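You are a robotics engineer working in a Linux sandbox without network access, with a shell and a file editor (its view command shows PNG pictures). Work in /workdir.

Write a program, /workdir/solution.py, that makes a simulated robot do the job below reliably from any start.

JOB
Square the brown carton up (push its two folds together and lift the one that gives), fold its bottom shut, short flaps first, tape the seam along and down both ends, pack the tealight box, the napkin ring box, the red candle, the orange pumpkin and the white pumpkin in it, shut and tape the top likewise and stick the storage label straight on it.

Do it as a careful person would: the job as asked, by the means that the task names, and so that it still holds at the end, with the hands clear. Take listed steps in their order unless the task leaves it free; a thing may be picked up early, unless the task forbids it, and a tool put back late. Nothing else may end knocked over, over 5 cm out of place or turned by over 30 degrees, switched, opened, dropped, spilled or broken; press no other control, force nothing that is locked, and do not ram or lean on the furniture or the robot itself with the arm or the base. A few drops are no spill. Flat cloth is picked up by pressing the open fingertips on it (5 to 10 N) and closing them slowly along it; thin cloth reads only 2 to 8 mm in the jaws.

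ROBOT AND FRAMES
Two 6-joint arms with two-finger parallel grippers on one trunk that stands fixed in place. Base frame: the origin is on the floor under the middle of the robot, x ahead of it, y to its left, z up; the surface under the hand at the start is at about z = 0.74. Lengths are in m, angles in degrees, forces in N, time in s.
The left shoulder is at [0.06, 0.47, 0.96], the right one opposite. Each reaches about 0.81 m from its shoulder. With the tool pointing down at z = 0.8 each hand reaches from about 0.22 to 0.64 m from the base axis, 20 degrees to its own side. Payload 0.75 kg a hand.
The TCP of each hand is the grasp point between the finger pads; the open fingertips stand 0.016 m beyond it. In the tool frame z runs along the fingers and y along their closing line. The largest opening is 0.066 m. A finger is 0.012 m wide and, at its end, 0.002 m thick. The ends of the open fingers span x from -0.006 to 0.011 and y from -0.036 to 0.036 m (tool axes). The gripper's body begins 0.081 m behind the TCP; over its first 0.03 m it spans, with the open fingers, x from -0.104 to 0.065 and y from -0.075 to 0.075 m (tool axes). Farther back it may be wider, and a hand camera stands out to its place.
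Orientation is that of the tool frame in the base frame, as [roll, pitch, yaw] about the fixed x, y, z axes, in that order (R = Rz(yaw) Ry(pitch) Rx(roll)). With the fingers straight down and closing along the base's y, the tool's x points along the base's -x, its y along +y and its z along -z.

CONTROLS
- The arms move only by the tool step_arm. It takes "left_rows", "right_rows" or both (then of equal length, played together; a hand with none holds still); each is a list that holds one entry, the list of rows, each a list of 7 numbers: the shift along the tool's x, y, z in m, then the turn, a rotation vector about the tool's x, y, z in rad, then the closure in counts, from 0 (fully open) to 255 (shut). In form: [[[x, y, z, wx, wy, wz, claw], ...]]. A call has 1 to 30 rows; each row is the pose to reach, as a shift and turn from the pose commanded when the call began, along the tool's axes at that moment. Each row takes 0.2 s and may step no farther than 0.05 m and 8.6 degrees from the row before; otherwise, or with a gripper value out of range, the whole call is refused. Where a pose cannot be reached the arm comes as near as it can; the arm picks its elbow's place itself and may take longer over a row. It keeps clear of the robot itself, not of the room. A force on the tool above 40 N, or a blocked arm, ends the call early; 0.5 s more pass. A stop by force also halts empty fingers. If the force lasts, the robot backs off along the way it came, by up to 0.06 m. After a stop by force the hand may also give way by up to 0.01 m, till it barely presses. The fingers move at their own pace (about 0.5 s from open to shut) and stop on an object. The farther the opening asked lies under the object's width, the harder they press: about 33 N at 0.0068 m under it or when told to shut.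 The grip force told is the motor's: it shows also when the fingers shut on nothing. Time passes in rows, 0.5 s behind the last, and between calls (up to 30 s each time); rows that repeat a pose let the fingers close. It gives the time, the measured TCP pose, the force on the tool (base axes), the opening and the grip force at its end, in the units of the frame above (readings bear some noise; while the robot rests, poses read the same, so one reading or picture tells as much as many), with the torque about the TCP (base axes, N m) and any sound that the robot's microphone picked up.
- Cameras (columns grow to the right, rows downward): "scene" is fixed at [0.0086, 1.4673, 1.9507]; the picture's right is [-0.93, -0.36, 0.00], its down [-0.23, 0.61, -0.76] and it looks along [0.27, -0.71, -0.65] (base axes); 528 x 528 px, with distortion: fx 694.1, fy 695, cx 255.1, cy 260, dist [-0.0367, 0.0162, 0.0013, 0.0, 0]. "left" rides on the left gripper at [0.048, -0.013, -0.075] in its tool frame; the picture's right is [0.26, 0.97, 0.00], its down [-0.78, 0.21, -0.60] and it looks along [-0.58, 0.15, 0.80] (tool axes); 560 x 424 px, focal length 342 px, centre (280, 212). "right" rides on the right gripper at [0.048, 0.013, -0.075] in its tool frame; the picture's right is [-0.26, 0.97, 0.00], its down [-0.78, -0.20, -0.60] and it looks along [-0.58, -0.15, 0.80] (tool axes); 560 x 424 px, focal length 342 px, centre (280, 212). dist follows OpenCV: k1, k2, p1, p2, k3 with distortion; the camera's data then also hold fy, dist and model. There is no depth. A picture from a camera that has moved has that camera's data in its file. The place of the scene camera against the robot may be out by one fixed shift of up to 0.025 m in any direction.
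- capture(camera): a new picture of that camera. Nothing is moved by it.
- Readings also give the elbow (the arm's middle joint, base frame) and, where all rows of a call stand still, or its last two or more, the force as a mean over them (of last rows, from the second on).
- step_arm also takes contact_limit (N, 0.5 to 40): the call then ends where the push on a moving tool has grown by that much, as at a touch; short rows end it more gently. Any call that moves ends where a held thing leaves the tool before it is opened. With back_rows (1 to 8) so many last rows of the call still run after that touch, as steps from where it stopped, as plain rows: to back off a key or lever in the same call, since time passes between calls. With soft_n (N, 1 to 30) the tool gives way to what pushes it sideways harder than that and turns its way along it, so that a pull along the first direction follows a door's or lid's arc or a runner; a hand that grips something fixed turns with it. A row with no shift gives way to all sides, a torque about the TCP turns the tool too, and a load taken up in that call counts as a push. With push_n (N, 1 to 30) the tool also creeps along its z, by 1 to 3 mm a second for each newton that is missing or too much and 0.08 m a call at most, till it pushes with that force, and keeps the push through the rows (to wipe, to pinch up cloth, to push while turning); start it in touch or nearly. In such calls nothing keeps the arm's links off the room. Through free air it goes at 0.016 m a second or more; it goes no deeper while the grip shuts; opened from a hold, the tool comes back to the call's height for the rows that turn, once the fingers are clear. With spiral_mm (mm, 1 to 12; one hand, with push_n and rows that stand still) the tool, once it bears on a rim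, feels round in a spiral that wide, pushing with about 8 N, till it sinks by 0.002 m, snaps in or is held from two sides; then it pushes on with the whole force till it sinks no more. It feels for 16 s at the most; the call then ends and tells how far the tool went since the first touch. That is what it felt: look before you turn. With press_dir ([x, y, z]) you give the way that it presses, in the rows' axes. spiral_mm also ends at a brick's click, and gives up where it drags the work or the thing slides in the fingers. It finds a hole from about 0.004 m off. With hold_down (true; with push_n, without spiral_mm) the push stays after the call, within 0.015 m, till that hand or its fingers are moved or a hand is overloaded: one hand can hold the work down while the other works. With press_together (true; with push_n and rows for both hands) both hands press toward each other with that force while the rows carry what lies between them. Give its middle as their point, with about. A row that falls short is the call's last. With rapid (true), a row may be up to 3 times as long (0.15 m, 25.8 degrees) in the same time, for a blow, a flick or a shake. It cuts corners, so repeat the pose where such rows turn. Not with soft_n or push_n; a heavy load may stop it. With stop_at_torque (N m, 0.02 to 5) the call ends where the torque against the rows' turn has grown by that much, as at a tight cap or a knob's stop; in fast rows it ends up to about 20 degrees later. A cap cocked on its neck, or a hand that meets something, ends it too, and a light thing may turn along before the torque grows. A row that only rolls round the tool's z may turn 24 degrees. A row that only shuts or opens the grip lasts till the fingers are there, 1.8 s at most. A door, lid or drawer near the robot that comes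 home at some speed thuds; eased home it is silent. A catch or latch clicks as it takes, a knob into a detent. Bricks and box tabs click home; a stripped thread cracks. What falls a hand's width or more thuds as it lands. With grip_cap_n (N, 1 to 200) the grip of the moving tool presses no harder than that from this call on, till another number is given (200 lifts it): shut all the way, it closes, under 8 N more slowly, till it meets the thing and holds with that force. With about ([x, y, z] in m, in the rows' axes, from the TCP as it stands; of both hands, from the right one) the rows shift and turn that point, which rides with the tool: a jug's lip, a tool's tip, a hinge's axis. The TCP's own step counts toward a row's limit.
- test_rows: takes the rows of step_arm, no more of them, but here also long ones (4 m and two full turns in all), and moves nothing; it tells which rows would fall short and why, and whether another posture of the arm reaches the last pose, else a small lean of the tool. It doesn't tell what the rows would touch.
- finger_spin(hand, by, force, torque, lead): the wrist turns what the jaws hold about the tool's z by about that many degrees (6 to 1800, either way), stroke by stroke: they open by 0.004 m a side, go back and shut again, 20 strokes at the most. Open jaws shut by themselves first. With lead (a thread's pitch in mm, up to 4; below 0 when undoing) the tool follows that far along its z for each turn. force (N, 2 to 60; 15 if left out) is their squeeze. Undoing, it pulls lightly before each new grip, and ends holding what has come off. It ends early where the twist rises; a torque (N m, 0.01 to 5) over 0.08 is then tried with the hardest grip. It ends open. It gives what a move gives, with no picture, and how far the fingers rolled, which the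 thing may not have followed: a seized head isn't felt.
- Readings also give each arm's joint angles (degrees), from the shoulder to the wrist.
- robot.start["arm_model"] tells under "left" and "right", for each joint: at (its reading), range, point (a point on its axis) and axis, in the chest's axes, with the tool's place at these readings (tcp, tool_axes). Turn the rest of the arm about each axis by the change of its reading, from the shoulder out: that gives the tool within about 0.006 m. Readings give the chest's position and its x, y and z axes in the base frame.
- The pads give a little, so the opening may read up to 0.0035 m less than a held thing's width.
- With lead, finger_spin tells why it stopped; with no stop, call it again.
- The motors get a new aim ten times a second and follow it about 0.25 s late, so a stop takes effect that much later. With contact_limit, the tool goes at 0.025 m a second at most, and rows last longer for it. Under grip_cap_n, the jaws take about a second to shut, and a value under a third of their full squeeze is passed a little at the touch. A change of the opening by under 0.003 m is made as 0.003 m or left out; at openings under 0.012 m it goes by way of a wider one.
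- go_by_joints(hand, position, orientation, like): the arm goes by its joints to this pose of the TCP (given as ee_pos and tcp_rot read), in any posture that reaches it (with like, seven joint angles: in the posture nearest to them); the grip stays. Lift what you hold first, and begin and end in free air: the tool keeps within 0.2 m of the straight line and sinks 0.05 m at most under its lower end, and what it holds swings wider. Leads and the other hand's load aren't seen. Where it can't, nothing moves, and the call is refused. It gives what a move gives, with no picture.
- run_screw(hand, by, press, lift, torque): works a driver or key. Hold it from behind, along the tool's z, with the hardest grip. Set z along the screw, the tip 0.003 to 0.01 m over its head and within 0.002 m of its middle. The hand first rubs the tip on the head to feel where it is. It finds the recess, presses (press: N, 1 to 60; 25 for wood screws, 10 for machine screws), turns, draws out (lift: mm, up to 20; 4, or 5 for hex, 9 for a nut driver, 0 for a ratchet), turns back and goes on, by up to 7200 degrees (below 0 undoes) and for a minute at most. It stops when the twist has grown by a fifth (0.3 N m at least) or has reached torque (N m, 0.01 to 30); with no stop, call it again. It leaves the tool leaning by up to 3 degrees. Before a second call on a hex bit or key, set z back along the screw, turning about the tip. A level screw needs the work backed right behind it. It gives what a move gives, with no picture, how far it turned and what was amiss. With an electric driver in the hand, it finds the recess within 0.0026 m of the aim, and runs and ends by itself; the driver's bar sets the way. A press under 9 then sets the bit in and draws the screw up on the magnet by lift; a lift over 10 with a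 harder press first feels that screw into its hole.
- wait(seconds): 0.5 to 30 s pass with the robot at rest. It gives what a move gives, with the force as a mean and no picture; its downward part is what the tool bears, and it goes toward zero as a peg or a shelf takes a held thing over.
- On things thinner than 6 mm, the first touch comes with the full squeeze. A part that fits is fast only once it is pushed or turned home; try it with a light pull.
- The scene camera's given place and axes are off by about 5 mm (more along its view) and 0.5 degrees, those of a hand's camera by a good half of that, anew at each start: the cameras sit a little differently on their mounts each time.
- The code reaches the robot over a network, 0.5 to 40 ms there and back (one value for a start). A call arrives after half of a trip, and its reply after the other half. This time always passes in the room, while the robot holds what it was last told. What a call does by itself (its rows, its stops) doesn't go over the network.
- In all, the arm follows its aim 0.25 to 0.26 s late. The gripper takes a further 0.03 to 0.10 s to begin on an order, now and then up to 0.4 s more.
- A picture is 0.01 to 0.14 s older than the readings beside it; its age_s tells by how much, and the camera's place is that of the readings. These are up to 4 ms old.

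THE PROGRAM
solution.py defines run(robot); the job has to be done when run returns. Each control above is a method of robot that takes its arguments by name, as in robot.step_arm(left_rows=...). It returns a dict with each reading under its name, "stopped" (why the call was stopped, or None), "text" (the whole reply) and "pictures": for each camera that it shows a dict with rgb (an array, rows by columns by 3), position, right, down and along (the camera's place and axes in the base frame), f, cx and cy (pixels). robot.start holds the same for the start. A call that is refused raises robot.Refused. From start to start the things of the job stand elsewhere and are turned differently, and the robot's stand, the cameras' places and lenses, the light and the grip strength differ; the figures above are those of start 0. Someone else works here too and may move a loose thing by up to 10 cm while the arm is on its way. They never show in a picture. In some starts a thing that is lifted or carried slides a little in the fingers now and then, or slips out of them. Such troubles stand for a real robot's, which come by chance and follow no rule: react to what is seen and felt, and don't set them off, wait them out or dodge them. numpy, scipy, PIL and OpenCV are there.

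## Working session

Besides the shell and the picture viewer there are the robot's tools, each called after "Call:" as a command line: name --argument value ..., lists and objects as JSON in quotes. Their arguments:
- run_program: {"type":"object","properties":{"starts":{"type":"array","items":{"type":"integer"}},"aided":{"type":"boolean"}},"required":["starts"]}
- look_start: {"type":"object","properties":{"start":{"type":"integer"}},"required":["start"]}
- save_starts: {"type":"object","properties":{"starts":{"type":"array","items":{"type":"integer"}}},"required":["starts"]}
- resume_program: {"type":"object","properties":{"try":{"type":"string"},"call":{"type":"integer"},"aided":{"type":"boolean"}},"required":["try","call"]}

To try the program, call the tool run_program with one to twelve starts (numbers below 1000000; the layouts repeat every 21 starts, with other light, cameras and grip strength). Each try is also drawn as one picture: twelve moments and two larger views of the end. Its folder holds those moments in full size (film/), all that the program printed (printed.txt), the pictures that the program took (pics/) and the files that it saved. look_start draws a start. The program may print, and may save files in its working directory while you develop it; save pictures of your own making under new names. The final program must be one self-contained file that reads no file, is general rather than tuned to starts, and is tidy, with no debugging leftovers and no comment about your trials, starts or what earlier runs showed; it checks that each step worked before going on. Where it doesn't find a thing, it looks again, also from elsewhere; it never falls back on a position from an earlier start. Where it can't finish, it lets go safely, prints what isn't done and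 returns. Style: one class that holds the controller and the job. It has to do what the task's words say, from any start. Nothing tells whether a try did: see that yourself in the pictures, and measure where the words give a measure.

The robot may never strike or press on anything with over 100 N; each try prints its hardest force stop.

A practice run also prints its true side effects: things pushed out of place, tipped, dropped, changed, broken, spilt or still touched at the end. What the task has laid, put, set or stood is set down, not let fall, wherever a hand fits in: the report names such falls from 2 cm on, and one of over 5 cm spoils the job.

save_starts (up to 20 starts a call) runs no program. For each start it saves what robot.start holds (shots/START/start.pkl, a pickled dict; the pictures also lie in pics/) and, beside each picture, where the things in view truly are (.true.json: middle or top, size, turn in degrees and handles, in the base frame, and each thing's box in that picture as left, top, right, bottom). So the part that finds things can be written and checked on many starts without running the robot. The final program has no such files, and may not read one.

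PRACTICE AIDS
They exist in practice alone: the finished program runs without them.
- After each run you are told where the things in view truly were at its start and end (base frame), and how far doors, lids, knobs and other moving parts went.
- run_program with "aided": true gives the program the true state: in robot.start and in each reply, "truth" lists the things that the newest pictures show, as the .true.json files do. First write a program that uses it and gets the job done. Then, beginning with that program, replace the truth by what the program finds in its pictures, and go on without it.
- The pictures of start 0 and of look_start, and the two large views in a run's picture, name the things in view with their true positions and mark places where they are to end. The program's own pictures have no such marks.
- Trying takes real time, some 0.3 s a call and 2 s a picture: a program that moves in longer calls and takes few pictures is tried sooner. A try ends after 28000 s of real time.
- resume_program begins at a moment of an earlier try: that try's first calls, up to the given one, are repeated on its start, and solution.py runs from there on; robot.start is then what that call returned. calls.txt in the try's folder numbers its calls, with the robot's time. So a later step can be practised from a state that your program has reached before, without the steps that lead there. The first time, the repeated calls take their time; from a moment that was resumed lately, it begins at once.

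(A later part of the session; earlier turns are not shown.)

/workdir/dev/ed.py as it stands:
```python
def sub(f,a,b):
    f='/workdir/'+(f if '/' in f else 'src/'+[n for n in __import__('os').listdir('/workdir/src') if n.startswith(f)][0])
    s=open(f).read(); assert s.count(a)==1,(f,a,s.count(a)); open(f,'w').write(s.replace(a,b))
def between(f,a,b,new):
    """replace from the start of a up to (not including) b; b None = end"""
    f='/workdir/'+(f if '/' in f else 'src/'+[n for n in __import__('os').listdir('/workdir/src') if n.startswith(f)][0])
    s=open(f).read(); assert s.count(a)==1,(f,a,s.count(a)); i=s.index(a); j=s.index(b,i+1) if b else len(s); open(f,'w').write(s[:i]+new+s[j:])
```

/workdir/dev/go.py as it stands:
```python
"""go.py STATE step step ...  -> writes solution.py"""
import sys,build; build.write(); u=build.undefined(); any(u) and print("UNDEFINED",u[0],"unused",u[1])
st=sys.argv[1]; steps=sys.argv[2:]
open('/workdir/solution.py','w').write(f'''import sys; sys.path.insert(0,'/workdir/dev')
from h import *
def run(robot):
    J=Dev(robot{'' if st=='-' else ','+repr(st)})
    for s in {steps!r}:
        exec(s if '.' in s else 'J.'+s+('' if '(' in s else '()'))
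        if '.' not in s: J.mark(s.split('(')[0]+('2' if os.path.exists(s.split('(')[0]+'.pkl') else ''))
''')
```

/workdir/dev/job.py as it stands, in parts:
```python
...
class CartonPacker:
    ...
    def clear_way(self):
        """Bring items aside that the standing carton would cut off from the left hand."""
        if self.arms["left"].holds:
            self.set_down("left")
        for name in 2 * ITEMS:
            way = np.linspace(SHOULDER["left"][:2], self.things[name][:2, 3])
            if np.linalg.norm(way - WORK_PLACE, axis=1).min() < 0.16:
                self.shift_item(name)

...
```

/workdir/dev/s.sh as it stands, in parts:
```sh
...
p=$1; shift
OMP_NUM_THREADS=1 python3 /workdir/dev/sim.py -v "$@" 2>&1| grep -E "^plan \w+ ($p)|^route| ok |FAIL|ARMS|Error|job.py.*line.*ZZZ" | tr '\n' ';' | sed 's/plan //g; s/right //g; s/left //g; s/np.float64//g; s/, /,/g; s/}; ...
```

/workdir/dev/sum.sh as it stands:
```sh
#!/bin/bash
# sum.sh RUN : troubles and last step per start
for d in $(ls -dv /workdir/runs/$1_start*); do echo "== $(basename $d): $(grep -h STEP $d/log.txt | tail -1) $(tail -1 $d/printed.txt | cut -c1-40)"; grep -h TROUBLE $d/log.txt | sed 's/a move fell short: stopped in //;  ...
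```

```bash
cd /workdir/dev; STEPS=work python sim.py -v 4 16 > /tmp/s.txt; grep -n "lower\|left take\|shift\|TROUBLE\|right take\|^4 ok\|clamp\|slide\|grasp" /tmp/s.txt | sed 's/np.float64//g' | cut -c1-100 | tail -62
```

```text
48:plan left take [30, 320] 17
49:grasp red candle 0.048 0
50:plan left lower [0, 1, 0.004, 10] 5
53:plan left take [0, 0] 50
54:grasp orange pumpkin 0.048 0
55:plan left lower [0, 1, 0.06, -6] 3
58:plan left take [10, 0] 50
59:grasp white pumpkin 0.048 0
60:plan left lower [0, 1, -0.054, 25] -1
70:plan right take [60, 0, 5] 16
71:grasp tape gun 0.023 33.0
88:grasp label 0.002 33.0
94:4 ok t=898 calls=462 cpu=52 {'ft': '36,-6,35', 'arms_work': 1, 'up': ' 76:50 76:37', 'roll': ' 80
96:plan left shift [(30, 250, 26), array([ 0.561, -0.016,  0.758]), 0.001, (-33.06465525078283)] 21
97:grasp tealight box 0.048 0
98:plan left shift [(40, 260, 12), array([ 0.561, -0.016,  0.758]), 0.001, (-36.60495696316537)] 20
99:grasp tealight box 0.048 0
102:plan left clamp ['left', 0.05, -180, 9] 18
103:plan right clamp ['right', 0.05, -165, 9] 8
116:plan right take [68, 0, 11] -2
117:grasp tape gun 0.023 33.0
131:plan left clamp ['left', 0.05, -105, 9] 6
132:plan right clamp ['right', 0.05, -150, 9] 11
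137:plan right shift [(20, 300, -26), array([ 0.561, -0.016,  0.758]), 0.001, (19.926046605551228)] 
138:grasp tealight box 0.048 33.0
139:plan right shift [(20, 300, -26), array([ 0.561, -0.016,  0.758]), 0.001, (3.9852093211102577)] 
140:grasp tealight box 0.048 33.0
141:plan right shift [(20, 290, -26), array([ 0.561, -0.016,  0.758]), 0.001, (5.1881674568882055)] 
142:grasp tealight box 0.048 33.0
143:TROUBLE the right hand has no reach for its take
146:plan right shift [(20, 290, -26), array([ 0.561, -0.016,  0.758]), 0.001, (4.150533965510564)] 1
147:grasp tealight box 0.048 33.0
148:plan right shift [(30, 300, -26), array([ 0.561, -0.016,  0.758]), 0.001, (5.611815482735891)] 7
149:grasp tealight box 0.048 33.0
150:plan right shift [(20, 280, -26), array([ 0.561, -0.016,  0.758]), 0.001, (4.198064075861265)] 1
151:grasp tealight box 0.048 33.0
152:TROUBLE the right hand has no reach for its take
155:plan right shift [(30, 290, -26), array([ 0.561, -0.016,  0.758]), 0.001, (5.7734178579282505)] 
156:grasp tealight box 0.048 33.0
157:plan right shift [(30, 270, -12), array([ 0.582, -0.29 ,  0.758]), 0.048] -2
158:grasp tealight box 0.048 33.0
159:plan right take [10, -90] 11
160:grasp tealight box 0.048 33.0
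161:plan right lower [0, 1, (-0.019999999999999997), 10] -1
164:plan left take [0, 90] 27
165:grasp napkin ring box 0.048 0
166:plan left lower [0, -1, 0.048, 0] 6
169:plan left take [0, 0] 50
170:grasp red candle 0.048 0
171:plan left lower [0, 1, 0.06, -6] 3
174:plan left take [0, 0] 50
175:grasp orange pumpkin 0.048 0
176:plan left lower [0, -1, (-0.04), 20] 2
179:plan left take [0, 0] 50
180:grasp white pumpkin 0.048 0
181:plan left lower [0.04, 1, (0.010000000000000009), 0] 6
191:plan right take [68, 0, 11] 3
192:grasp tape gun 0.023 33.0
205:plan left slide ['left', 10] 50
206:plan right slide ['right', 10] 50
209:grasp label 0.002 33.0
215:16 ok t=1115 calls=583 cpu=163 {'ft': '34,1,43', 'arms_work': 3, 'g': ' t25 f17 p22 p22 p22 p32 
```

```bash
cd /workdir/dev; grep -n "lower\|left take\|shift" /tmp/s.txt | sed 's/np.float64//g' | cut -c1-100 | head -5; grep -h "left lower\|left take\|left shift" ../runs/098_start4/log.txt ../runs/098_start16/log.txt| cut -c1-120; python - <<'E'
from ed import *
sub('60','for name in 2 * ITEMS:','for name in 5 * ITEMS:')
E
python go.py - 'J.LETGO=1' 'J.work()';STEPS=clear_way python sim.py -v 16 0 | cut -c1-150
```

```text
38:plan left take [0, 90] 48
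40:plan left lower [0, -1, 0.048, 0] 5
43:plan left take [20, 90] 39
45:plan left lower [0, -1, -0.05, 20] -8
48:plan left take [30, 320] 17
[522 860s] plan left take [0, 90] 50
[531 872s] plan left lower [0, -1, 0.048, 0] 5
[553 908s] plan left take [20, 90] 37
[559 919s] plan left lower [0, -1, -0.05, 20] -8
[579 956s] plan left take [30, 60] 17
[587 967s] plan left lower [0, 1, 0.004, 10] 3
[604 997s] plan left take [0, 0] 50
[610 1007s] plan left lower [0, 1, 0.06, -6] 0
[629 1039s] plan left take [10, 0] 50
[634 1047s] plan left lower [0, 1, -0.054, 25] -2
[72 121s] plan left shift [(40, 60, 22)] 18
[72 121s] plan left shift [(40, 60, 22), array([ 0.5599, -0.0216,  0.7578]), 0.001, np.float64(-42.81817175030806)] 15
[88 142s] plan left shift [(40, 90, 0)] 22
[88 142s] plan left shift [(40, 90, 0), array([0.552, 0.2  , 0.756]), 0.048] 21
## clear_way
plan left shift [(30, 250, 26), array([ 0.561, -0.016,  0.758]), 0.001, np.float64(-33.06465525078283)] 21
grasp tealight box 0.048 0
plan left shift [(40, 260, 12), array([ 0.561, -0.016,  0.758]), 0.001, np.float64(-36.60495696316537)] 20
grasp tealight box 0.048 0
plan left shift [(40, 270, 0), array([0.552, 0.2  , 0.758]), 0.048] 23
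grasp tealight box 0.048 0
16 ok t=41 calls=26 cpu=2 {}
## clear_way
0 ok t=0 calls=2 cpu=0 {}
```

Call:
run_program --starts '[21,23,25,26,29,34,35,37,39,40]' --aided true

```text
start 21: the program ran to its end; ended at 1922 s after 1140 calls; force stops 2, the hardest at 40 N; side effects: none; picture: runs/101_start21/film.png
truly, at the start (base frame, m): brown carton middle [0.428, 0.234, 0.742], turned -93.0 degrees; tealight box middle [0.667, 0.209, 0.758], turned 122.0 degrees; brown carton inside top [0.378, 0.236, 0.828], turned -93.0 degrees; napkin ring box middle [0.525, 0.462, 0.76], turned 131.0 degrees; red candle middle [0.642, 0.418, 0.761], turned 70.0 degrees; orange pumpkin middle [0.35, 0.408, 0.762], turned -89.0 degrees; white pumpkin middle [0.342, 0.518, 0.762], turned -148.0 degrees; storage label middle [0.709, -0.255, 0.815], turned -104.0 degrees; brown carton back bottom flap middle [0.321, 0.069, 0.752], turned to 0.0 degrees (shut 90.0, open 0.0); brown carton back wall middle [0.42, 0.064, 0.752], turned to 178.0 degrees (shut 90.0, open 0.0); brown carton front bottom flap middle [0.329, 0.239, 0.742], turned to 0.0 degrees (shut 90.0, open 0.0); brown carton back top flap middle [0.519, 0.06, 0.752], turned to 0.0 degrees (shut 90.0, open 0.0); brown carton left bottom flap middle [0.335, 0.273, 0.749], turned to 0.0 degrees (shut 90.0, open 0.0); brown carton left wall middle [0.429, 0.269, 0.749], turned to 2.0 degrees (shut 90.0, open 0.0); brown carton front top flap middle [0.526, 0.229, 0.742], turned to 0.0 degrees (shut 90.0, open 0.0); brown carton left top flap middle [0.524, 0.265, 0.749], turned to 0.0 degrees (shut 90.0, open 0.0)
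truly, at the end (base frame, m): brown carton middle [0.446, 0.027, 0.797], turned -52.0 degrees; storage label middle [0.412, -0.001, 0.855], turned 38.0 degrees; red tape gun middle [0.482, -0.243, 0.769], turned 10.0 degrees; brown carton right top flap middle [0.427, -0.091, 0.849], turned to 90.0 degrees (shut 90.0, open 0.0); brown carton right wall middle [0.455, -0.124, 0.797], turned to 88.0 degrees (shut 90.0, open 0.0); brown carton back top flap middle [0.347, -0.058, 0.853], turned to 90.2 degrees (shut 90.0, open 0.0); brown carton back wall middle [0.313, -0.085, 0.797], turned to 92.0 degrees (shut 90.0, open 0.0); brown carton left top flap middle [0.332, 0.034, 0.849], turned to 90.0 degrees (shut 90.0, open 0.0); brown carton left wall middle [0.304, 0.067, 0.797], turned to 88.0 degrees (shut 90.0, open 0.0)
truly, parts that move: brown carton back bottom flap turns from 90 (shut) to 0 (open) degrees: 0 at the start, 0 to 90.3 on the way, 90 at the end; brown carton back wall turns from 90 (shut) to 0 (open) degrees: 178 at the start, 45 to 178 on the way, 92 at the end; brown carton front bottom flap turns from 90 (shut) to 0 (open) degrees: 0 at the start, 0 to 90.3 on the way, 90 at the end; brown carton back top flap turns from 90 (shut) to 0 (open) degrees: 0 at the start, -2.5 to 90.3 on the way, 90.2 at the end; brown carton left bottom flap turns from 90 (shut) to 0 (open) degrees: 0 at the start, 0 to 128.5 on the way, 89.7 at the end; brown carton left wall turns from 90 (shut) to 0 (open) degrees: 2 at the start, 2 to 135 on the way, 88 at the end; brown carton front top flap turns from 90 (shut) to 0 (open) degrees: 0 at the start, -0.2 to 90.3 on the way, 90.3 at the end; brown carton left top flap turns from 90 (shut) to 0 (open) degrees: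 0 at the start, 0 to 128.6 on the way, 90 at the end
The carton is packed, taped and labelled.

start 23: the program ran to its end; ended at 1097 s after 646 calls; force stops 5, the hardest at 56 N; side effects: none; picture: runs/101_start23/film.png
truly, at the start (base frame, m): brown carton middle [0.5, -0.015, 0.742], turned -90.0 degrees; tealight box middle [0.458, 0.287, 0.758], turned 24.0 degrees; brown carton inside top [0.45, -0.015, 0.828], turned -90.0 degrees; napkin ring box middle [0.707, 0.177, 0.76], turned -99.0 degrees; red candle middle [0.455, 0.159, 0.761], turned -153.0 degrees; orange pumpkin middle [0.454, 0.38, 0.762], turned 103.0 degrees; white pumpkin middle [0.367, 0.191, 0.762], turned 41.0 degrees; storage label middle [0.725, -0.44, 0.815], turned -90.0 degrees; brown carton back bottom flap middle [0.401, -0.185, 0.752], turned to 0.0 degrees (shut 90.0, open 0.0); brown carton front bottom flap middle [0.401, -0.015, 0.742], turned to 0.0 degrees (shut 90.0, open 0.0); brown carton left bottom flap middle [0.405, 0.02, 0.749], turned to 0.0 degrees (shut 90.0, open 0.0); brown carton back wall middle [0.5, -0.185, 0.752], turned to 178.0 degrees (shut 90.0, open 0.0); brown carton left wall middle [0.5, 0.02, 0.749], turned to 2.0 degrees (shut 90.0, open 0.0); brown carton back top flap middle [0.599, -0.185, 0.752], turned to 0.0 degrees (shut 90.0, open 0.0); brown carton front top flap middle [0.599, -0.015, 0.742], turned to 0.0 degrees (shut 90.0, open 0.0); brown carton left top flap middle [0.595, 0.02, 0.749], turned to 0.0 degrees (shut 90.0, open 0.0)
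truly, at the end (base frame, m): brown carton middle [0.347, -0.141, 0.881], turned -58.0 degrees; tealight box middle [0.458, 0.287, 0.758], turned 24.0 degrees; brown carton inside top [0.42, -0.094, 0.931], turned -58.0 degrees; napkin ring box middle [0.707, 0.177, 0.76], turned -99.0 degrees; red candle middle [0.455, 0.159, 0.761], turned -153.0 degrees; orange pumpkin middle [0.454, 0.38, 0.762], turned 103.0 degrees; white pumpkin middle [0.367, 0.191, 0.762], turned 41.0 degrees; storage label middle [0.725, -0.44, 0.815], turned -90.0 degrees; brown carton right bottom flap middle [0.463, -0.161, 0.933], turned to 90.0 degrees (shut 90.0, open 0.0); brown carton right wall middle [0.486, -0.197, 0.881], turned to 89.6 degrees (shut 90.0, open 0.0); brown carton front bottom flap middle [0.383, -0.118, 0.937], turned to 90.2 degrees (shut 90.0, open 0.0); brown carton right top flap middle [0.485, -0.198, 0.787], turned to -0.0 degrees (shut 90.0, open 0.0); brown carton back bottom flap middle [0.457, -0.072, 0.937], turned to 90.3 degrees (shut 90.0, open 0.0); brown carton front top flap middle [0.347, -0.14, 0.783], turned to 0.7 degrees (shut 90.0, open 0.0); brown carton left bottom flap middle [0.378, -0.028, 0.933], turned to 90.0 degrees (shut 90.0, open 0.0); brown carton back wall middle [0.494, -0.048, 0.881], turned to 90.4 degrees (shut 90.0, open 0.0)
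truly, parts that move: brown carton back bottom flap turns from 90 (shut) to 0 (open) degrees: 0 at the start, -0.1 to 90.3 on the way, 90.3 at the end; brown carton front bottom flap turns from 90 (shut) to 0 (open) degrees: 0 at the start, 0 to 90.3 on the way, 90.2 at the end; brown carton left bottom flap turns from 90 (shut) to 0 (open) degrees: 0 at the start, 0 to 130.6 on the way, 90 at the end; brown carton back wall turns from 90 (shut) to 0 (open) degrees: 178 at the start, 45.1 to 178 on the way, 90.4 at the end; brown carton left wall turns from 90 (shut) to 0 (open) degrees: 2 at the start, 2 to 134.9 on the way, 89.6 at the end; brown carton back top flap turns from 90 (shut) to 0 (open) degrees: 0 at the start, -0.3 to 0.4 on the way, 0.4 at the end; brown carton front top flap turns from 90 (shut) to 0 (open) degrees: 0 at the start, -0.1 to 1.7 on the way, 0.7 at the end; brown carton left top flap turns from 90 (shut) to 0 (open) degrees: 0 at the start, 0 to 0 on the way, -0 at the end
Not done: tape the bottom and put the gun back; lay it down; set it upright; pack the tealight box; pack the napkin ring box; pack the red candle; pack the orange pumpkin; pack the white pumpkin; fold the top's short flaps; fold the top's long flaps; tape the top and put the gun back; lay the label on; press the label on; bring the hands clear.

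start 25: the program ran to its end; ended at 1384 s after 833 calls; force stops 0; side effects: none; picture: runs/101_start25/film.png
truly, at the start (base frame, m): brown carton middle [0.326, 0.064, 0.742], turned -86.0 degrees; tealight box middle [0.476, 0.435, 0.758], turned 132.0 degrees; brown carton inside top [0.277, 0.06, 0.828], turned -86.0 degrees; napkin ring box middle [0.307, 0.352, 0.76], turned 16.0 degrees; red candle middle [0.655, 0.123, 0.761], turned 97.0 degrees; orange pumpkin middle [0.438, 0.31, 0.762], turned 76.0 degrees; white pumpkin middle [0.571, 0.2, 0.762], turned 41.0 degrees; storage label middle [0.646, -0.39, 0.815], turned -91.0 degrees; brown carton back wall middle [0.34, -0.105, 0.752], turned to 178.0 degrees (shut 90.0, open 0.0); brown carton back top flap middle [0.438, -0.097, 0.752], turned to 0.0 degrees (shut 90.0, open 0.0); brown carton right wall middle [0.342, -0.14, 0.745], turned to 2.0 degrees (shut 90.0, open 0.0); brown carton left wall middle [0.324, 0.099, 0.749], turned to 2.0 degrees (shut 90.0, open 0.0); brown carton front top flap middle [0.425, 0.072, 0.742], turned to 0.0 degrees (shut 90.0, open 0.0); brown carton back bottom flap middle [0.241, -0.113, 0.752], turned to 0.0 degrees (shut 90.0, open 0.0); brown carton left top flap middle [0.418, 0.107, 0.749], turned to 0.0 degrees (shut 90.0, open 0.0); brown carton front bottom flap middle [0.228, 0.057, 0.742], turned to 0.0 degrees (shut 90.0, open 0.0)
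truly, at the end (base frame, m): brown carton middle [0.444, 0.005, 0.797], turned -54.0 degrees; storage label middle [0.41, -0.024, 0.855], turned 36.0 degrees; red tape gun middle [0.4, -0.349, 0.769], turned 12.0 degrees; brown carton right top flap middle [0.42, -0.113, 0.849], turned to 90.0 degrees (shut 90.0, open 0.0); brown carton right wall middle [0.446, -0.147, 0.797], turned to 87.7 degrees (shut 90.0, open 0.0); brown carton back top flap middle [0.342, -0.076, 0.853], turned to 90.2 degrees (shut 90.0, open 0.0); brown carton back wall middle [0.307, -0.101, 0.797], turned to 92.3 degrees (shut 90.0, open 0.0); label feeder middle [0.672, -0.39, 0.777], turned -91.0 degrees
truly, parts that move: brown carton back wall turns from 90 (shut) to 0 (open) degrees: 178 at the start, 45.6 to 178 on the way, 92.3 at the end; brown carton back top flap turns from 90 (shut) to 0 (open) degrees: 0 at the start, -2.5 to 90.3 on the way, 90.2 at the end; brown carton right wall turns from 90 (shut) to 0 (open) degrees: 2 at the start, 2 to 134.4 on the way, 87.7 at the end; brown carton left wall turns from 90 (shut) to 0 (open) degrees: 2 at the start, 2 to 134.4 on the way, 87.7 at the end; brown carton front top flap turns from 90 (shut) to 0 (open) degrees: 0 at the start, -2.4 to 90.3 on the way, 90.3 at the end; brown carton back bottom flap turns from 90 (shut) to 0 (open) degrees: 0 at the start, -0.2 to 90.3 on the way, 90 at the end; brown carton left top flap turns from 90 (shut) to 0 (open) degrees: 0 at the start, 0 to 127.8 on the way, 90 at the end; brown carton front bottom flap turns from 90 (shut) to 0 (open) degrees: 0 at the start, 0 to 90.3 on the way, 90 at the end
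The carton is packed, taped and labelled.

start 26: the program ran to its end; ended at 1347 s after 796 calls; force stops 0; side effects: none; picture: runs/101_start26/film.png
truly, at the start (base frame, m): brown carton middle [0.45, -0.015, 0.742], turned -90.0 degrees; tealight box middle [0.5, 0.196, 0.758], turned 86.0 degrees; brown carton inside top [0.4, -0.015, 0.828], turned -90.0 degrees; napkin ring box middle [0.525, 0.389, 0.76], turned -142.0 degrees; red candle middle [0.638, 0.074, 0.761], turned 149.0 degrees; orange pumpkin middle [0.412, 0.186, 0.762], turned -51.0 degrees; white pumpkin middle [0.377, 0.388, 0.762], turned 151.0 degrees; storage label middle [0.675, -0.44, 0.815], turned -90.0 degrees; brown carton left bottom flap middle [0.355, 0.02, 0.749], turned to 0.0 degrees (shut 90.0, open 0.0); brown carton left wall middle [0.45, 0.02, 0.749], turned to 2.0 degrees (shut 90.0, open 0.0); brown carton front bottom flap middle [0.351, -0.015, 0.742], turned to 0.0 degrees (shut 90.0, open 0.0); brown carton back bottom flap middle [0.351, -0.185, 0.752], turned to 0.0 degrees (shut 90.0, open 0.0); brown carton left top flap middle [0.545, 0.02, 0.749], turned to 0.0 degrees (shut 90.0, open 0.0); brown carton right bottom flap middle [0.355, -0.22, 0.745], turned to -0.0 degrees (shut 90.0, open 0.0); brown carton front top flap middle [0.549, -0.015, 0.742], turned to 0.0 degrees (shut 90.0, open 0.0); brown carton back wall middle [0.45, -0.185, 0.752], turned to 178.0 degrees (shut 90.0, open 0.0)
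truly, at the end (base frame, m): brown carton middle [0.45, 0.016, 0.797], turned -53.0 degrees; storage label middle [0.418, -0.01, 0.855], turned 37.0 degrees; red tape gun middle [0.427, -0.456, 0.769], turned 9.0 degrees; brown carton right top flap middle [0.429, -0.101, 0.849], turned to 90.0 degrees (shut 90.0, open 0.0); brown carton right wall middle [0.455, -0.135, 0.797], turned to 89.3 degrees (shut 90.0, open 0.0); brown carton back top flap middle [0.348, -0.065, 0.853], turned to 90.2 degrees (shut 90.0, open 0.0); brown carton back wall middle [0.313, -0.091, 0.797], turned to 90.7 degrees (shut 90.0, open 0.0); brown carton left top flap middle [0.334, 0.025, 0.849], turned to 90.0 degrees (shut 90.0, open 0.0); brown carton left wall middle [0.308, 0.059, 0.797], turned to 89.3 degrees (shut 90.0, open 0.0)
truly, parts that move: brown carton left bottom flap turns from 90 (shut) to 0 (open) degrees: 0 at the start, 0 to 126.7 on the way, 89.7 at the end; brown carton left wall turns from 90 (shut) to 0 (open) degrees: 2 at the start, 2 to 135 on the way, 89.3 at the end; brown carton front bottom flap turns from 90 (shut) to 0 (open) degrees: 0 at the start, 0 to 90.3 on the way, 90 at the end; brown carton back bottom flap turns from 90 (shut) to 0 (open) degrees: 0 at the start, -0.1 to 90.3 on the way, 90 at the end; brown carton left top flap turns from 90 (shut) to 0 (open) degrees: 0 at the start, 0 to 128.6 on the way, 90 at the end; brown carton right bottom flap turns from 90 (shut) to 0 (open) degrees: -0 at the start, -0 to 128 on the way, 89.7 at the end; brown carton front top flap turns from 90 (shut) to 0 (open) degrees: 0 at the start, -0.2 to 90.3 on the way, 90.3 at the end; brown carton back wall turns from 90 (shut) to 0 (open) degrees: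 178 at the start, 45 to 178 on the way, 90.7 at the end
The carton is packed, taped and labelled.

start 29: the program ran to its end; ended at 1388 s after 838 calls; force stops 0; side effects: none; picture: runs/101_start29/film.png
truly, at the start (base frame, m): brown carton middle [0.499, -0.054, 0.742], turned -92.0 degrees; tealight box middle [0.321, 0.159, 0.758], turned -178.0 degrees; brown carton inside top [0.449, -0.052, 0.828], turned -92.0 degrees; napkin ring box middle [0.411, 0.26, 0.76], turned -88.0 degrees; red candle middle [0.46, 0.365, 0.761], turned -110.0 degrees; orange pumpkin middle [0.515, 0.259, 0.762], turned 2.0 degrees; white pumpkin middle [0.437, 0.158, 0.762], turned -142.0 degrees; storage label middle [0.682, -0.48, 0.815], turned -76.0 degrees; brown carton left bottom flap middle [0.405, -0.015, 0.749], turned to 0.0 degrees (shut 90.0, open 0.0); brown carton front bottom flap middle [0.4, -0.05, 0.742], turned to 0.0 degrees (shut 90.0, open 0.0); brown carton left wall middle [0.5, -0.018, 0.749], turned to 2.0 degrees (shut 90.0, open 0.0); brown carton back bottom flap middle [0.394, -0.22, 0.752], turned to 0.0 degrees (shut 90.0, open 0.0); brown carton right bottom flap middle [0.397, -0.255, 0.745], turned to -0.0 degrees (shut 90.0, open 0.0); brown carton left top flap middle [0.595, -0.022, 0.749], turned to 0.0 degrees (shut 90.0, open 0.0); brown carton back wall middle [0.493, -0.223, 0.752], turned to 178.0 degrees (shut 90.0, open 0.0); brown carton right wall middle [0.492, -0.259, 0.745], turned to 2.0 degrees (shut 90.0, open 0.0)
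truly, at the end (base frame, m): brown carton middle [0.436, -0.001, 0.797], turned -55.0 degrees; storage label middle [0.4, -0.027, 0.855], turned 36.0 degrees; red tape gun middle [0.409, -0.427, 0.769], turned 21.0 degrees; brown carton right top flap middle [0.41, -0.116, 0.849], turned to 90.0 degrees (shut 90.0, open 0.0); brown carton right wall middle [0.435, -0.152, 0.797], turned to 89.3 degrees (shut 90.0, open 0.0); brown carton back top flap middle [0.33, -0.078, 0.853], turned to 90.2 degrees (shut 90.0, open 0.0); brown carton back wall middle [0.295, -0.103, 0.797], turned to 90.7 degrees (shut 90.0, open 0.0); brown carton front top flap middle [0.401, -0.026, 0.853], turned to 90.3 degrees (shut 90.0, open 0.0)
truly, parts that move: brown carton left bottom flap turns from 90 (shut) to 0 (open) degrees: 0 at the start, 0 to 129 on the way, 89.7 at the end; brown carton front bottom flap turns from 90 (shut) to 0 (open) degrees: 0 at the start, 0 to 90.3 on the way, 90 at the end; brown carton left wall turns from 90 (shut) to 0 (open) degrees: 2 at the start, 2 to 135 on the way, 89.3 at the end; brown carton back bottom flap turns from 90 (shut) to 0 (open) degrees: 0 at the start, -0.1 to 90.3 on the way, 90 at the end; brown carton right bottom flap turns from 90 (shut) to 0 (open) degrees: -0 at the start, -0 to 126.5 on the way, 89.7 at the end; brown carton left top flap turns from 90 (shut) to 0 (open) degrees: 0 at the start, 0 to 129.1 on the way, 90 at the end; brown carton back wall turns from 90 (shut) to 0 (open) degrees: 178 at the start, 45 to 178 on the way, 90.7 at the end; brown carton right wall turns from 90 (shut) to 0 (open) degrees: 2 at the start, 2 to 135 on the way, 89.3 at the end
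The carton is packed, taped and labelled.

start 34: the program ran to its end; ended at 1673 s after 1000 calls; force stops 0; side effects: none; picture: runs/101_start34/film.png
truly, at the start (base frame, m): brown carton middle [0.391, 0.14, 0.742], turned -94.0 degrees; tealight box middle [0.391, 0.502, 0.758], turned -53.0 degrees; brown carton inside top [0.342, 0.143, 0.828], turned -94.0 degrees; napkin ring box middle [0.628, 0.128, 0.76], turned 115.0 degrees; red candle middle [0.603, 0.23, 0.761], turned -4.0 degrees; orange pumpkin middle [0.509, 0.358, 0.762], turned 2.0 degrees; white pumpkin middle [0.293, 0.501, 0.762], turned -118.0 degrees; storage label middle [0.649, -0.373, 0.815], turned -125.0 degrees; brown carton back wall middle [0.379, -0.03, 0.752], turned to 178.0 degrees (shut 90.0, open 0.0); brown carton back bottom flap middle [0.281, -0.023, 0.752], turned to 0.0 degrees (shut 90.0, open 0.0); brown carton back top flap middle [0.478, -0.037, 0.752], turned to 0.0 degrees (shut 90.0, open 0.0); brown carton front bottom flap middle [0.292, 0.147, 0.742], turned to 0.0 degrees (shut 90.0, open 0.0); brown carton left wall middle [0.394, 0.175, 0.749], turned to 2.0 degrees (shut 90.0, open 0.0); brown carton left bottom flap middle [0.299, 0.182, 0.749], turned to 0.0 degrees (shut 90.0, open 0.0); brown carton front top flap middle [0.49, 0.133, 0.742], turned to 0.0 degrees (shut 90.0, open 0.0); brown carton left top flap middle [0.488, 0.168, 0.749], turned to 0.0 degrees (shut 90.0, open 0.0)
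truly, at the end (base frame, m): brown carton middle [0.436, 0.008, 0.797], turned -54.0 degrees; storage label middle [0.401, -0.017, 0.855], turned 35.0 degrees; red tape gun middle [0.397, -0.349, 0.769], turned 28.0 degrees; brown carton right top flap middle [0.412, -0.109, 0.849], turned to 90.0 degrees (shut 90.0, open 0.0); brown carton right wall middle [0.438, -0.144, 0.797], turned to 87.9 degrees (shut 90.0, open 0.0); brown carton back top flap middle [0.333, -0.073, 0.853], turned to 90.2 degrees (shut 90.0, open 0.0); brown carton back wall middle [0.298, -0.098, 0.797], turned to 92.1 degrees (shut 90.0, open 0.0); label feeder middle [0.67, -0.388, 0.777], turned -125.0 degrees
truly, parts that move: brown carton back wall turns from 90 (shut) to 0 (open) degrees: 178 at the start, 45.2 to 178 on the way, 92.1 at the end; brown carton back bottom flap turns from 90 (shut) to 0 (open) degrees: 0 at the start, -0.5 to 90.3 on the way, 90 at the end; brown carton back top flap turns from 90 (shut) to 0 (open) degrees: 0 at the start, -2.5 to 90.3 on the way, 90.2 at the end; brown carton front bottom flap turns from 90 (shut) to 0 (open) degrees: 0 at the start, -0.2 to 90.3 on the way, 90 at the end; brown carton left wall turns from 90 (shut) to 0 (open) degrees: 2 at the start, 2 to 134.8 on the way, 87.9 at the end; brown carton left bottom flap turns from 90 (shut) to 0 (open) degrees: 0 at the start, 0 to 130.6 on the way, 89.7 at the end; brown carton front top flap turns from 90 (shut) to 0 (open) degrees: 0 at the start, -0.1 to 90.3 on the way, 90.3 at the end; brown carton left top flap turns from 90 (shut) to 0 (open) degrees: 0 at the start, 0 to 130.2 on the way, 90 at the end
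The carton is packed, taped and labelled.

start 35: the program ran to its end; ended at 1087 s after 588 calls; force stops 0; side effects: none; picture: runs/101_start35/film.png
truly, at the start (base frame, m): brown carton middle [0.402, 0.058, 0.742], turned -82.0 degrees; tealight box middle [0.469, 0.41, 0.758], turned -164.0 degrees; brown carton inside top [0.353, 0.052, 0.828], turned -82.0 degrees; napkin ring box middle [0.606, 0.21, 0.76], turned 94.0 degrees; red candle middle [0.72, 0.197, 0.761], turned 51.0 degrees; orange pumpkin middle [0.444, 0.285, 0.762], turned 29.0 degrees; white pumpkin middle [0.631, 0.33, 0.762], turned 18.0 degrees; storage label middle [0.667, -0.313, 0.815], turned -110.0 degrees; brown carton back bottom flap middle [0.326, -0.123, 0.752], turned to 0.0 degrees (shut 90.0, open 0.0); brown carton back wall middle [0.424, -0.11, 0.752], turned to 178.0 degrees (shut 90.0, open 0.0); brown carton front bottom flap middle [0.304, 0.045, 0.742], turned to 0.0 degrees (shut 90.0, open 0.0); brown carton right bottom flap middle [0.335, -0.157, 0.745], turned to -0.0 degrees (shut 90.0, open 0.0); brown carton left bottom flap middle [0.303, 0.081, 0.749], turned to 0.0 degrees (shut 90.0, open 0.0); brown carton right wall middle [0.429, -0.145, 0.745], turned to 2.0 degrees (shut 90.0, open 0.0); brown carton left wall middle [0.397, 0.093, 0.749], turned to 2.0 degrees (shut 90.0, open 0.0); brown carton back top flap middle [0.522, -0.097, 0.752], turned to 0.0 degrees (shut 90.0, open 0.0)
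truly, at the end (base frame, m): brown carton middle [0.27, -0.056, 0.881], turned -55.0 degrees; tealight box middle [0.469, 0.41, 0.758], turned -164.0 degrees; brown carton inside top [0.341, -0.006, 0.931], turned -55.0 degrees; napkin ring box middle [0.606, 0.21, 0.76], turned 94.0 degrees; red candle middle [0.72, 0.197, 0.761], turned 51.0 degrees; orange pumpkin middle [0.444, 0.285, 0.762], turned 29.0 degrees; white pumpkin middle [0.631, 0.33, 0.762], turned 18.0 degrees; storage label middle [0.667, -0.313, 0.815], turned -110.0 degrees; brown carton right wall middle [0.411, -0.106, 0.881], turned to 89.2 degrees (shut 90.0, open 0.0); brown carton right bottom flap middle [0.387, -0.071, 0.933], turned to 90.0 degrees (shut 90.0, open 0.0); brown carton left bottom flap middle [0.296, 0.057, 0.933], turned to 90.0 degrees (shut 90.0, open 0.0); brown carton front bottom flap middle [0.305, -0.031, 0.937], turned to 90.2 degrees (shut 90.0, open 0.0); brown carton back bottom flap middle [0.378, 0.017, 0.937], turned to 90.2 degrees (shut 90.0, open 0.0); brown carton back wall middle [0.413, 0.042, 0.881], turned to 90.8 degrees (shut 90.0, open 0.0); brown carton right top flap middle [0.411, -0.106, 0.787], turned to 1.4 degrees (shut 90.0, open 0.0); red tape gun middle [0.493, -0.103, 0.769], turned -120.0 degrees
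truly, parts that move: brown carton back bottom flap turns from 90 (shut) to 0 (open) degrees: 0 at the start, 0 to 90.3 on the way, 90.2 at the end; brown carton back wall turns from 90 (shut) to 0 (open) degrees: 178 at the start, 45.1 to 178 on the way, 90.8 at the end; brown carton front bottom flap turns from 90 (shut) to 0 (open) degrees: 0 at the start, 0 to 90.3 on the way, 90.2 at the end; brown carton right bottom flap turns from 90 (shut) to 0 (open) degrees: -0 at the start, -0 to 127.9 on the way, 90 at the end; brown carton left bottom flap turns from 90 (shut) to 0 (open) degrees: 0 at the start, 0 to 127.3 on the way, 90 at the end; brown carton right wall turns from 90 (shut) to 0 (open) degrees: 2 at the start, 2 to 134.9 on the way, 89.2 at the end; brown carton left wall turns from 90 (shut) to 0 (open) degrees: 2 at the start, 2 to 134.9 on the way, 89.2 at the end; brown carton back top flap turns from 90 (shut) to 0 (open) degrees: 0 at the start, 0 to 1 on the way, 1 at the end
Not done: tape the bottom and put the gun back; lay it down; set it upright; pack the tealight box; pack the napkin ring box; pack the red candle; pack the orange pumpkin; pack the white pumpkin; fold the top's short flaps; fold the top's long flaps; tape the top and put the gun back; lay the label on; press the label on; bring the hands clear.

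start 37: the program ran to its end; ended at 2046 s after 1168 calls; force stops 1, the hardest at 40 N; side effects: none; picture: runs/101_start37/film.png
truly, at the start (base frame, m): brown carton middle [0.334, 0.22, 0.742], turned -90.0 degrees; tealight box middle [0.561, -0.015, 0.758], turned -138.0 degrees; brown carton inside top [0.285, 0.22, 0.828], turned -90.0 degrees; napkin ring box middle [0.564, 0.512, 0.76], turned 162.0 degrees; red candle middle [0.63, 0.305, 0.761], turned 127.0 degrees; orange pumpkin middle [0.373, 0.469, 0.762], turned -108.0 degrees; white pumpkin middle [0.543, 0.411, 0.762], turned 179.0 degrees; storage label middle [0.665, -0.175, 0.815], turned -82.0 degrees; brown carton back wall middle [0.335, 0.05, 0.752], turned to 178.0 degrees (shut 90.0, open 0.0); brown carton back bottom flap middle [0.236, 0.05, 0.752], turned to 0.0 degrees (shut 90.0, open 0.0); brown carton back top flap middle [0.434, 0.051, 0.752], turned to 0.0 degrees (shut 90.0, open 0.0); brown carton front bottom flap middle [0.236, 0.22, 0.742], turned to 0.0 degrees (shut 90.0, open 0.0); red tape gun middle [0.407, -0.166, 0.769], turned 2.0 degrees; brown carton left wall middle [0.334, 0.255, 0.749], turned to 2.0 degrees (shut 90.0, open 0.0); brown carton left bottom flap middle [0.239, 0.255, 0.749], turned to 0.0 degrees (shut 90.0, open 0.0); brown carton front top flap middle [0.433, 0.221, 0.742], turned to 0.0 degrees (shut 90.0, open 0.0)
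truly, at the end (base frame, m): brown carton middle [0.431, 0.106, 0.797], turned -56.0 degrees; storage label middle [0.32, 0.031, 0.855], turned 34.0 degrees; brown carton left top flap middle [0.316, 0.122, 0.849], turned to 89.9 degrees (shut 90.0, open 0.0); brown carton left wall middle [0.292, 0.158, 0.797], turned to 89.2 degrees (shut 90.0, open 0.0); red tape gun middle [0.405, -0.173, 0.769], turned 1.0 degrees; brown carton front top flap middle [0.395, 0.082, 0.853], turned to 90.2 degrees (shut 90.0, open 0.0); brown carton back top flap middle [0.324, 0.032, 0.853], turned to 90.2 degrees (shut 90.0, open 0.0)
truly, parts that move: brown carton back wall turns from 90 (shut) to 0 (open) degrees: 178 at the start, 45.4 to 178 on the way, 90.8 at the end; brown carton back bottom flap turns from 90 (shut) to 0 (open) degrees: 0 at the start, -0.1 to 90.3 on the way, 90 at the end; brown carton back top flap turns from 90 (shut) to 0 (open) degrees: 0 at the start, -2.5 to 90.3 on the way, 90.2 at the end; brown carton front bottom flap turns from 90 (shut) to 0 (open) degrees: 0 at the start, 0 to 90.3 on the way, 90 at the end; brown carton left wall turns from 90 (shut) to 0 (open) degrees: 2 at the start, 2 to 134.6 on the way, 89.2 at the end; brown carton left bottom flap turns from 90 (shut) to 0 (open) degrees: 0 at the start, 0 to 131.8 on the way, 89.7 at the end; brown carton front top flap turns from 90 (shut) to 0 (open) degrees: 0 at the start, -0.7 to 90.3 on the way, 90.2 at the end; brown carton left top flap turns from 90 (shut) to 0 (open) degrees: 0 at the start, 0 to 132.4 on the way, 89.9 at the end
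The carton is packed, taped and labelled.

start 39: the program ran to its end; ended at 1934 s after 1123 calls; force stops 0; side effects: none; picture: runs/101_start39/film.png
truly, at the start (base frame, m): brown carton middle [0.398, -0.046, 0.742], turned -104.0 degrees; tealight box middle [0.357, 0.177, 0.758], turned 37.0 degrees; brown carton inside top [0.35, -0.035, 0.828], turned -104.0 degrees; napkin ring box middle [0.453, 0.341, 0.76], turned -84.0 degrees; red candle middle [0.476, 0.24, 0.761], turned -172.0 degrees; orange pumpkin middle [0.558, 0.248, 0.762], turned -95.0 degrees; white pumpkin middle [0.376, 0.355, 0.762], turned -83.0 degrees; storage label middle [0.667, -0.372, 0.815], turned -96.0 degrees; brown carton left bottom flap middle [0.314, 0.01, 0.749], turned to 0.0 degrees (shut 90.0, open 0.0); brown carton front bottom flap middle [0.302, -0.023, 0.742], turned to 0.0 degrees (shut 90.0, open 0.0); brown carton back bottom flap middle [0.262, -0.188, 0.752], turned to 0.0 degrees (shut 90.0, open 0.0); brown carton left wall middle [0.407, -0.012, 0.749], turned to 2.0 degrees (shut 90.0, open 0.0); brown carton back wall middle [0.358, -0.212, 0.752], turned to 178.0 degrees (shut 90.0, open 0.0); brown carton left top flap middle [0.499, -0.035, 0.749], turned to 0.0 degrees (shut 90.0, open 0.0); brown carton front top flap middle [0.494, -0.07, 0.742], turned to 0.0 degrees (shut 90.0, open 0.0); brown carton back top flap middle [0.454, -0.235, 0.752], turned to 0.0 degrees (shut 90.0, open 0.0)
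truly, at the end (base frame, m): brown carton middle [0.435, 0.005, 0.797], turned -55.0 degrees; storage label middle [0.399, -0.018, 0.855], turned 34.0 degrees; red tape gun middle [0.449, -0.495, 0.769], turned -10.0 degrees; brown carton right top flap middle [0.409, -0.11, 0.849], turned to 90.0 degrees (shut 90.0, open 0.0); brown carton right wall middle [0.434, -0.145, 0.797], turned to 89.1 degrees (shut 90.0, open 0.0); brown carton back top flap middle [0.329, -0.071, 0.853], turned to 90.2 degrees (shut 90.0, open 0.0); brown carton back wall middle [0.294, -0.096, 0.797], turned to 90.9 degrees (shut 90.0, open 0.0)
truly, parts that move: brown carton left bottom flap turns from 90 (shut) to 0 (open) degrees: 0 at the start, 0 to 130.5 on the way, 89.7 at the end; brown carton front bottom flap turns from 90 (shut) to 0 (open) degrees: 0 at the start, 0 to 90.3 on the way, 90 at the end; brown carton back bottom flap turns from 90 (shut) to 0 (open) degrees: 0 at the start, -0.1 to 90.3 on the way, 90 at the end; brown carton left wall turns from 90 (shut) to 0 (open) degrees: 2 at the start, 2 to 134.4 on the way, 89.1 at the end; brown carton back wall turns from 90 (shut) to 0 (open) degrees: 178 at the start, 45.6 to 178 on the way, 90.9 at the end; brown carton left top flap turns from 90 (shut) to 0 (open) degrees: 0 at the start, -0.1 to 128.6 on the way, 90 at the end; brown carton front top flap turns from 90 (shut) to 0 (open) degrees: 0 at the start, -0.1 to 90.3 on the way, 90.3 at the end; brown carton back top flap turns from 90 (shut) to 0 (open) degrees: 0 at the start, -2.5 to 90.3 on the way, 90.2 at the end
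The carton is packed, taped and labelled.

start 40: the program ran to its end; ended at 1894 s after 1096 calls; force stops 0; side effects: none; picture: runs/101_start40/film.png
truly, at the start (base frame, m): brown carton middle [0.424, 0.069, 0.742], turned -87.0 degrees; tealight box middle [0.639, 0.381, 0.758], turned 123.0 degrees; brown carton inside top [0.374, 0.066, 0.828], turned -87.0 degrees; napkin ring box middle [0.512, 0.346, 0.76], turned 27.0 degrees; red candle middle [0.371, 0.532, 0.761], turned 119.0 degrees; orange pumpkin middle [0.372, 0.278, 0.762], turned 177.0 degrees; white pumpkin middle [0.349, 0.398, 0.762], turned -99.0 degrees; storage label middle [0.674, -0.357, 0.815], turned -110.0 degrees; brown carton front bottom flap middle [0.325, 0.064, 0.742], turned to 0.0 degrees (shut 90.0, open 0.0); brown carton back bottom flap middle [0.334, -0.106, 0.752], turned to 0.0 degrees (shut 90.0, open 0.0); brown carton left bottom flap middle [0.327, 0.099, 0.749], turned to 0.0 degrees (shut 90.0, open 0.0); brown carton back wall middle [0.433, -0.101, 0.752], turned to 178.0 degrees (shut 90.0, open 0.0); brown carton left wall middle [0.422, 0.104, 0.749], turned to 2.0 degrees (shut 90.0, open 0.0); brown carton front top flap middle [0.523, 0.074, 0.742], turned to 0.0 degrees (shut 90.0, open 0.0); brown carton back top flap middle [0.532, -0.096, 0.752], turned to 0.0 degrees (shut 90.0, open 0.0); brown carton left top flap middle [0.517, 0.109, 0.749], turned to 0.0 degrees (shut 90.0, open 0.0)
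truly, at the end (base frame, m): brown carton middle [0.45, 0.02, 0.797], turned -53.0 degrees; storage label middle [0.417, -0.007, 0.855], turned 37.0 degrees; red tape gun middle [0.43, -0.313, 0.769], turned 17.0 degrees; brown carton right top flap middle [0.429, -0.098, 0.849], turned to 90.0 degrees (shut 90.0, open 0.0); brown carton right wall middle [0.456, -0.132, 0.797], turned to 87.8 degrees (shut 90.0, open 0.0); brown carton back top flap middle [0.35, -0.063, 0.853], turned to 90.1 degrees (shut 90.0, open 0.0); brown carton back wall middle [0.315, -0.089, 0.797], turned to 92.2 degrees (shut 90.0, open 0.0); brown carton left top flap middle [0.337, 0.029, 0.849], turned to 90.0 degrees (shut 90.0, open 0.0); brown carton left wall middle [0.309, 0.063, 0.797], turned to 87.8 degrees (shut 90.0, open 0.0)
truly, parts that move: brown carton front bottom flap turns from 90 (shut) to 0 (open) degrees: 0 at the start, 0 to 90.3 on the way, 90 at the end; brown carton back bottom flap turns from 90 (shut) to 0 (open) degrees: 0 at the start, 0 to 90.3 on the way, 90 at the end; brown carton left bottom flap turns from 90 (shut) to 0 (open) degrees: 0 at the start, 0 to 132.9 on the way, 89.7 at the end; brown carton back wall turns from 90 (shut) to 0 (open) degrees: 178 at the start, 45.6 to 178 on the way, 92.2 at the end; brown carton left wall turns from 90 (shut) to 0 (open) degrees: 2 at the start, 2 to 134.4 on the way, 87.8 at the end; brown carton front top flap turns from 90 (shut) to 0 (open) degrees: 0 at the start, -0.1 to 90.3 on the way, 90.3 at the end; brown carton back top flap turns from 90 (shut) to 0 (open) degrees: 0 at the start, -2.5 to 90.3 on the way, 90.1 at the end; brown carton left top flap turns from 90 (shut) to 0 (open)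 degrees: 0 at the start, 0 to 131.6 on the way, 90 at the end
The carton is packed, taped and labelled.
```

```bash
cd /workdir/dev; bash sum.sh 101; for d in ../runs/101_start*; do echo -n "$(grep -h 'grasp tape gun' $d/log.txt | head -1 | awk '{print $NF}') "; done
```

```text
== 101_start21: [1137 1916s] STEP rest The carton is packed, taped and labelled
[342 573s] 1 seal the tape does not cover the seam and both ends @ seal:2383 check_tape:1990
[470 779s] 2 seal row 18 (right hand): the force on the tool passed its limit at 40 N @ seal:2380 tape_seam:1958 draw_in_gun:2011 swing:634 play:574
[510 857s] 3 seal the tape does not cover the seam and both ends @ seal:2383 check_tape:1990
[1031 1727s] 4 seal2 row 18 (right hand): the force on the tool passed its limit at 40 N @ seal:2380 tape_seam:1958 draw_in_gun:2011 swing:634 play:574
== 101_start23: [637 1084s] STEP let_go Not done: tape the bottom and put the gu
[348 576s] 1 seal the tape does not cover the seam and both ends @ seal:2383 check_tape:1990
[498 831s] 2 seal the tape does not cover the seam and both ends @ seal:2383 check_tape:1990
[540 912s] 3 seal row 11 (right hand): the held thing left the tool @ seal:2380 tape_seam:1934 begin:862 travel:807 swing:634 play:574
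[559 948s] 4 seal row 6 (right hand): the force on the tool passed its limit at 55 N @ seal:2378 tidy_gun:1825 bring_gun_home:1854 move:623 play:574
[578 982s] 5 seal row 6 (right hand): the force on the tool passed its limit at 48 N @ seal:2378 tidy_gun:1825 bring_gun_home:1854 move:623 play:574
== 101_start25: [830 1379s] STEP rest The carton is packed, taped and labelled
== 101_start26: [793 1341s] STEP rest The carton is packed, taped and labelled
== 101_start29: [835 1382s] STEP rest The carton is packed, taped and labelled
== 101_start34: [997 1668s] STEP rest The carton is packed, taped and labelled
[762 1277s] 1 seal2 the tape does not cover the seam and both ends @ seal:2383 check_tape:1990
== 101_start35: [578 1068s] STEP let_go Not done: tape the bottom and put the gu
[335 557s] 1 seal the tape does not cover the seam and both ends @ seal:2383 check_tape:1990
[442 750s] 2 seal row 25 (right hand): the held thing left the tool @ seal:2382 return_gun:1807 begin:862 travel:807 swing:634 play:574
[465 798s] 3 seal row 7 (right hand): the held thing left the tool @ seal:2378 tidy_gun:1825 bring_gun_home:1858 move:623 play:574
[480 820s] 4 seal the right hand has no room for its dangle @ seal:2378 tidy_gun:1825 bring_gun_home:1853 come_to:1258 <lambda>:1853 begin:861 plan:102 plan:855
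[505 880s] 5 seal row 7 (right hand): the held thing left the tool @ seal:2378 tidy_gun:1825 bring_gun_home:1858 move:623 play:574
== 101_start37: [1164 2041s] STEP rest The carton is packed, taped and labelled
[377 635s] 1 seal the tape does not cover the seam and both ends @ seal:2383 check_tape:1990
[516 870s] 2 seal row 29 (right hand): the arm was blocked (forearm on something outside); the commanded pose is now t @ seal:2380 tape_seam:1958 draw_in_gun:2011 swing:634 play:574
[526 885s] 3 seal row 25 (right hand): the force on the tool passed its limit at 40 N @ recover:2409 draw_in_gun:2011 swing:634 play:574
[592 1002s] 4 lay_down the left arm finds no free way @ lay_down:1605 arrange:1540 see_carton:1316 seen_from:1313 view_of:887 aim_camera:882 travel:807 route:780
[1039 1838s] 5 lay_label the carton is not where it was @ lay_label:2337 ready_to_dab:2309 check_carton:1342
== 101_start39: [1120 1928s] STEP rest The carton is packed, taped and labelled
[335 559s] 1 seal the tape does not cover the seam and both ends @ seal:2383 check_tape:1990
[475 820s] 2 seal the tape does not cover the seam and both ends @ seal:2383 check_tape:1990
== 101_start40: [1093 1889s] STEP rest The carton is packed, taped and labelled
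[343 574s] 1 seal the tape does not cover the seam and both ends @ seal:2383 check_tape:1990
[494 840s] 2 seal the tape does not cover the seam and both ends @ seal:2383 check_tape:1990
25.9 27.8 29.2 31.1 32.5 20.9 32.8 32.6 34.1 33.5 
```

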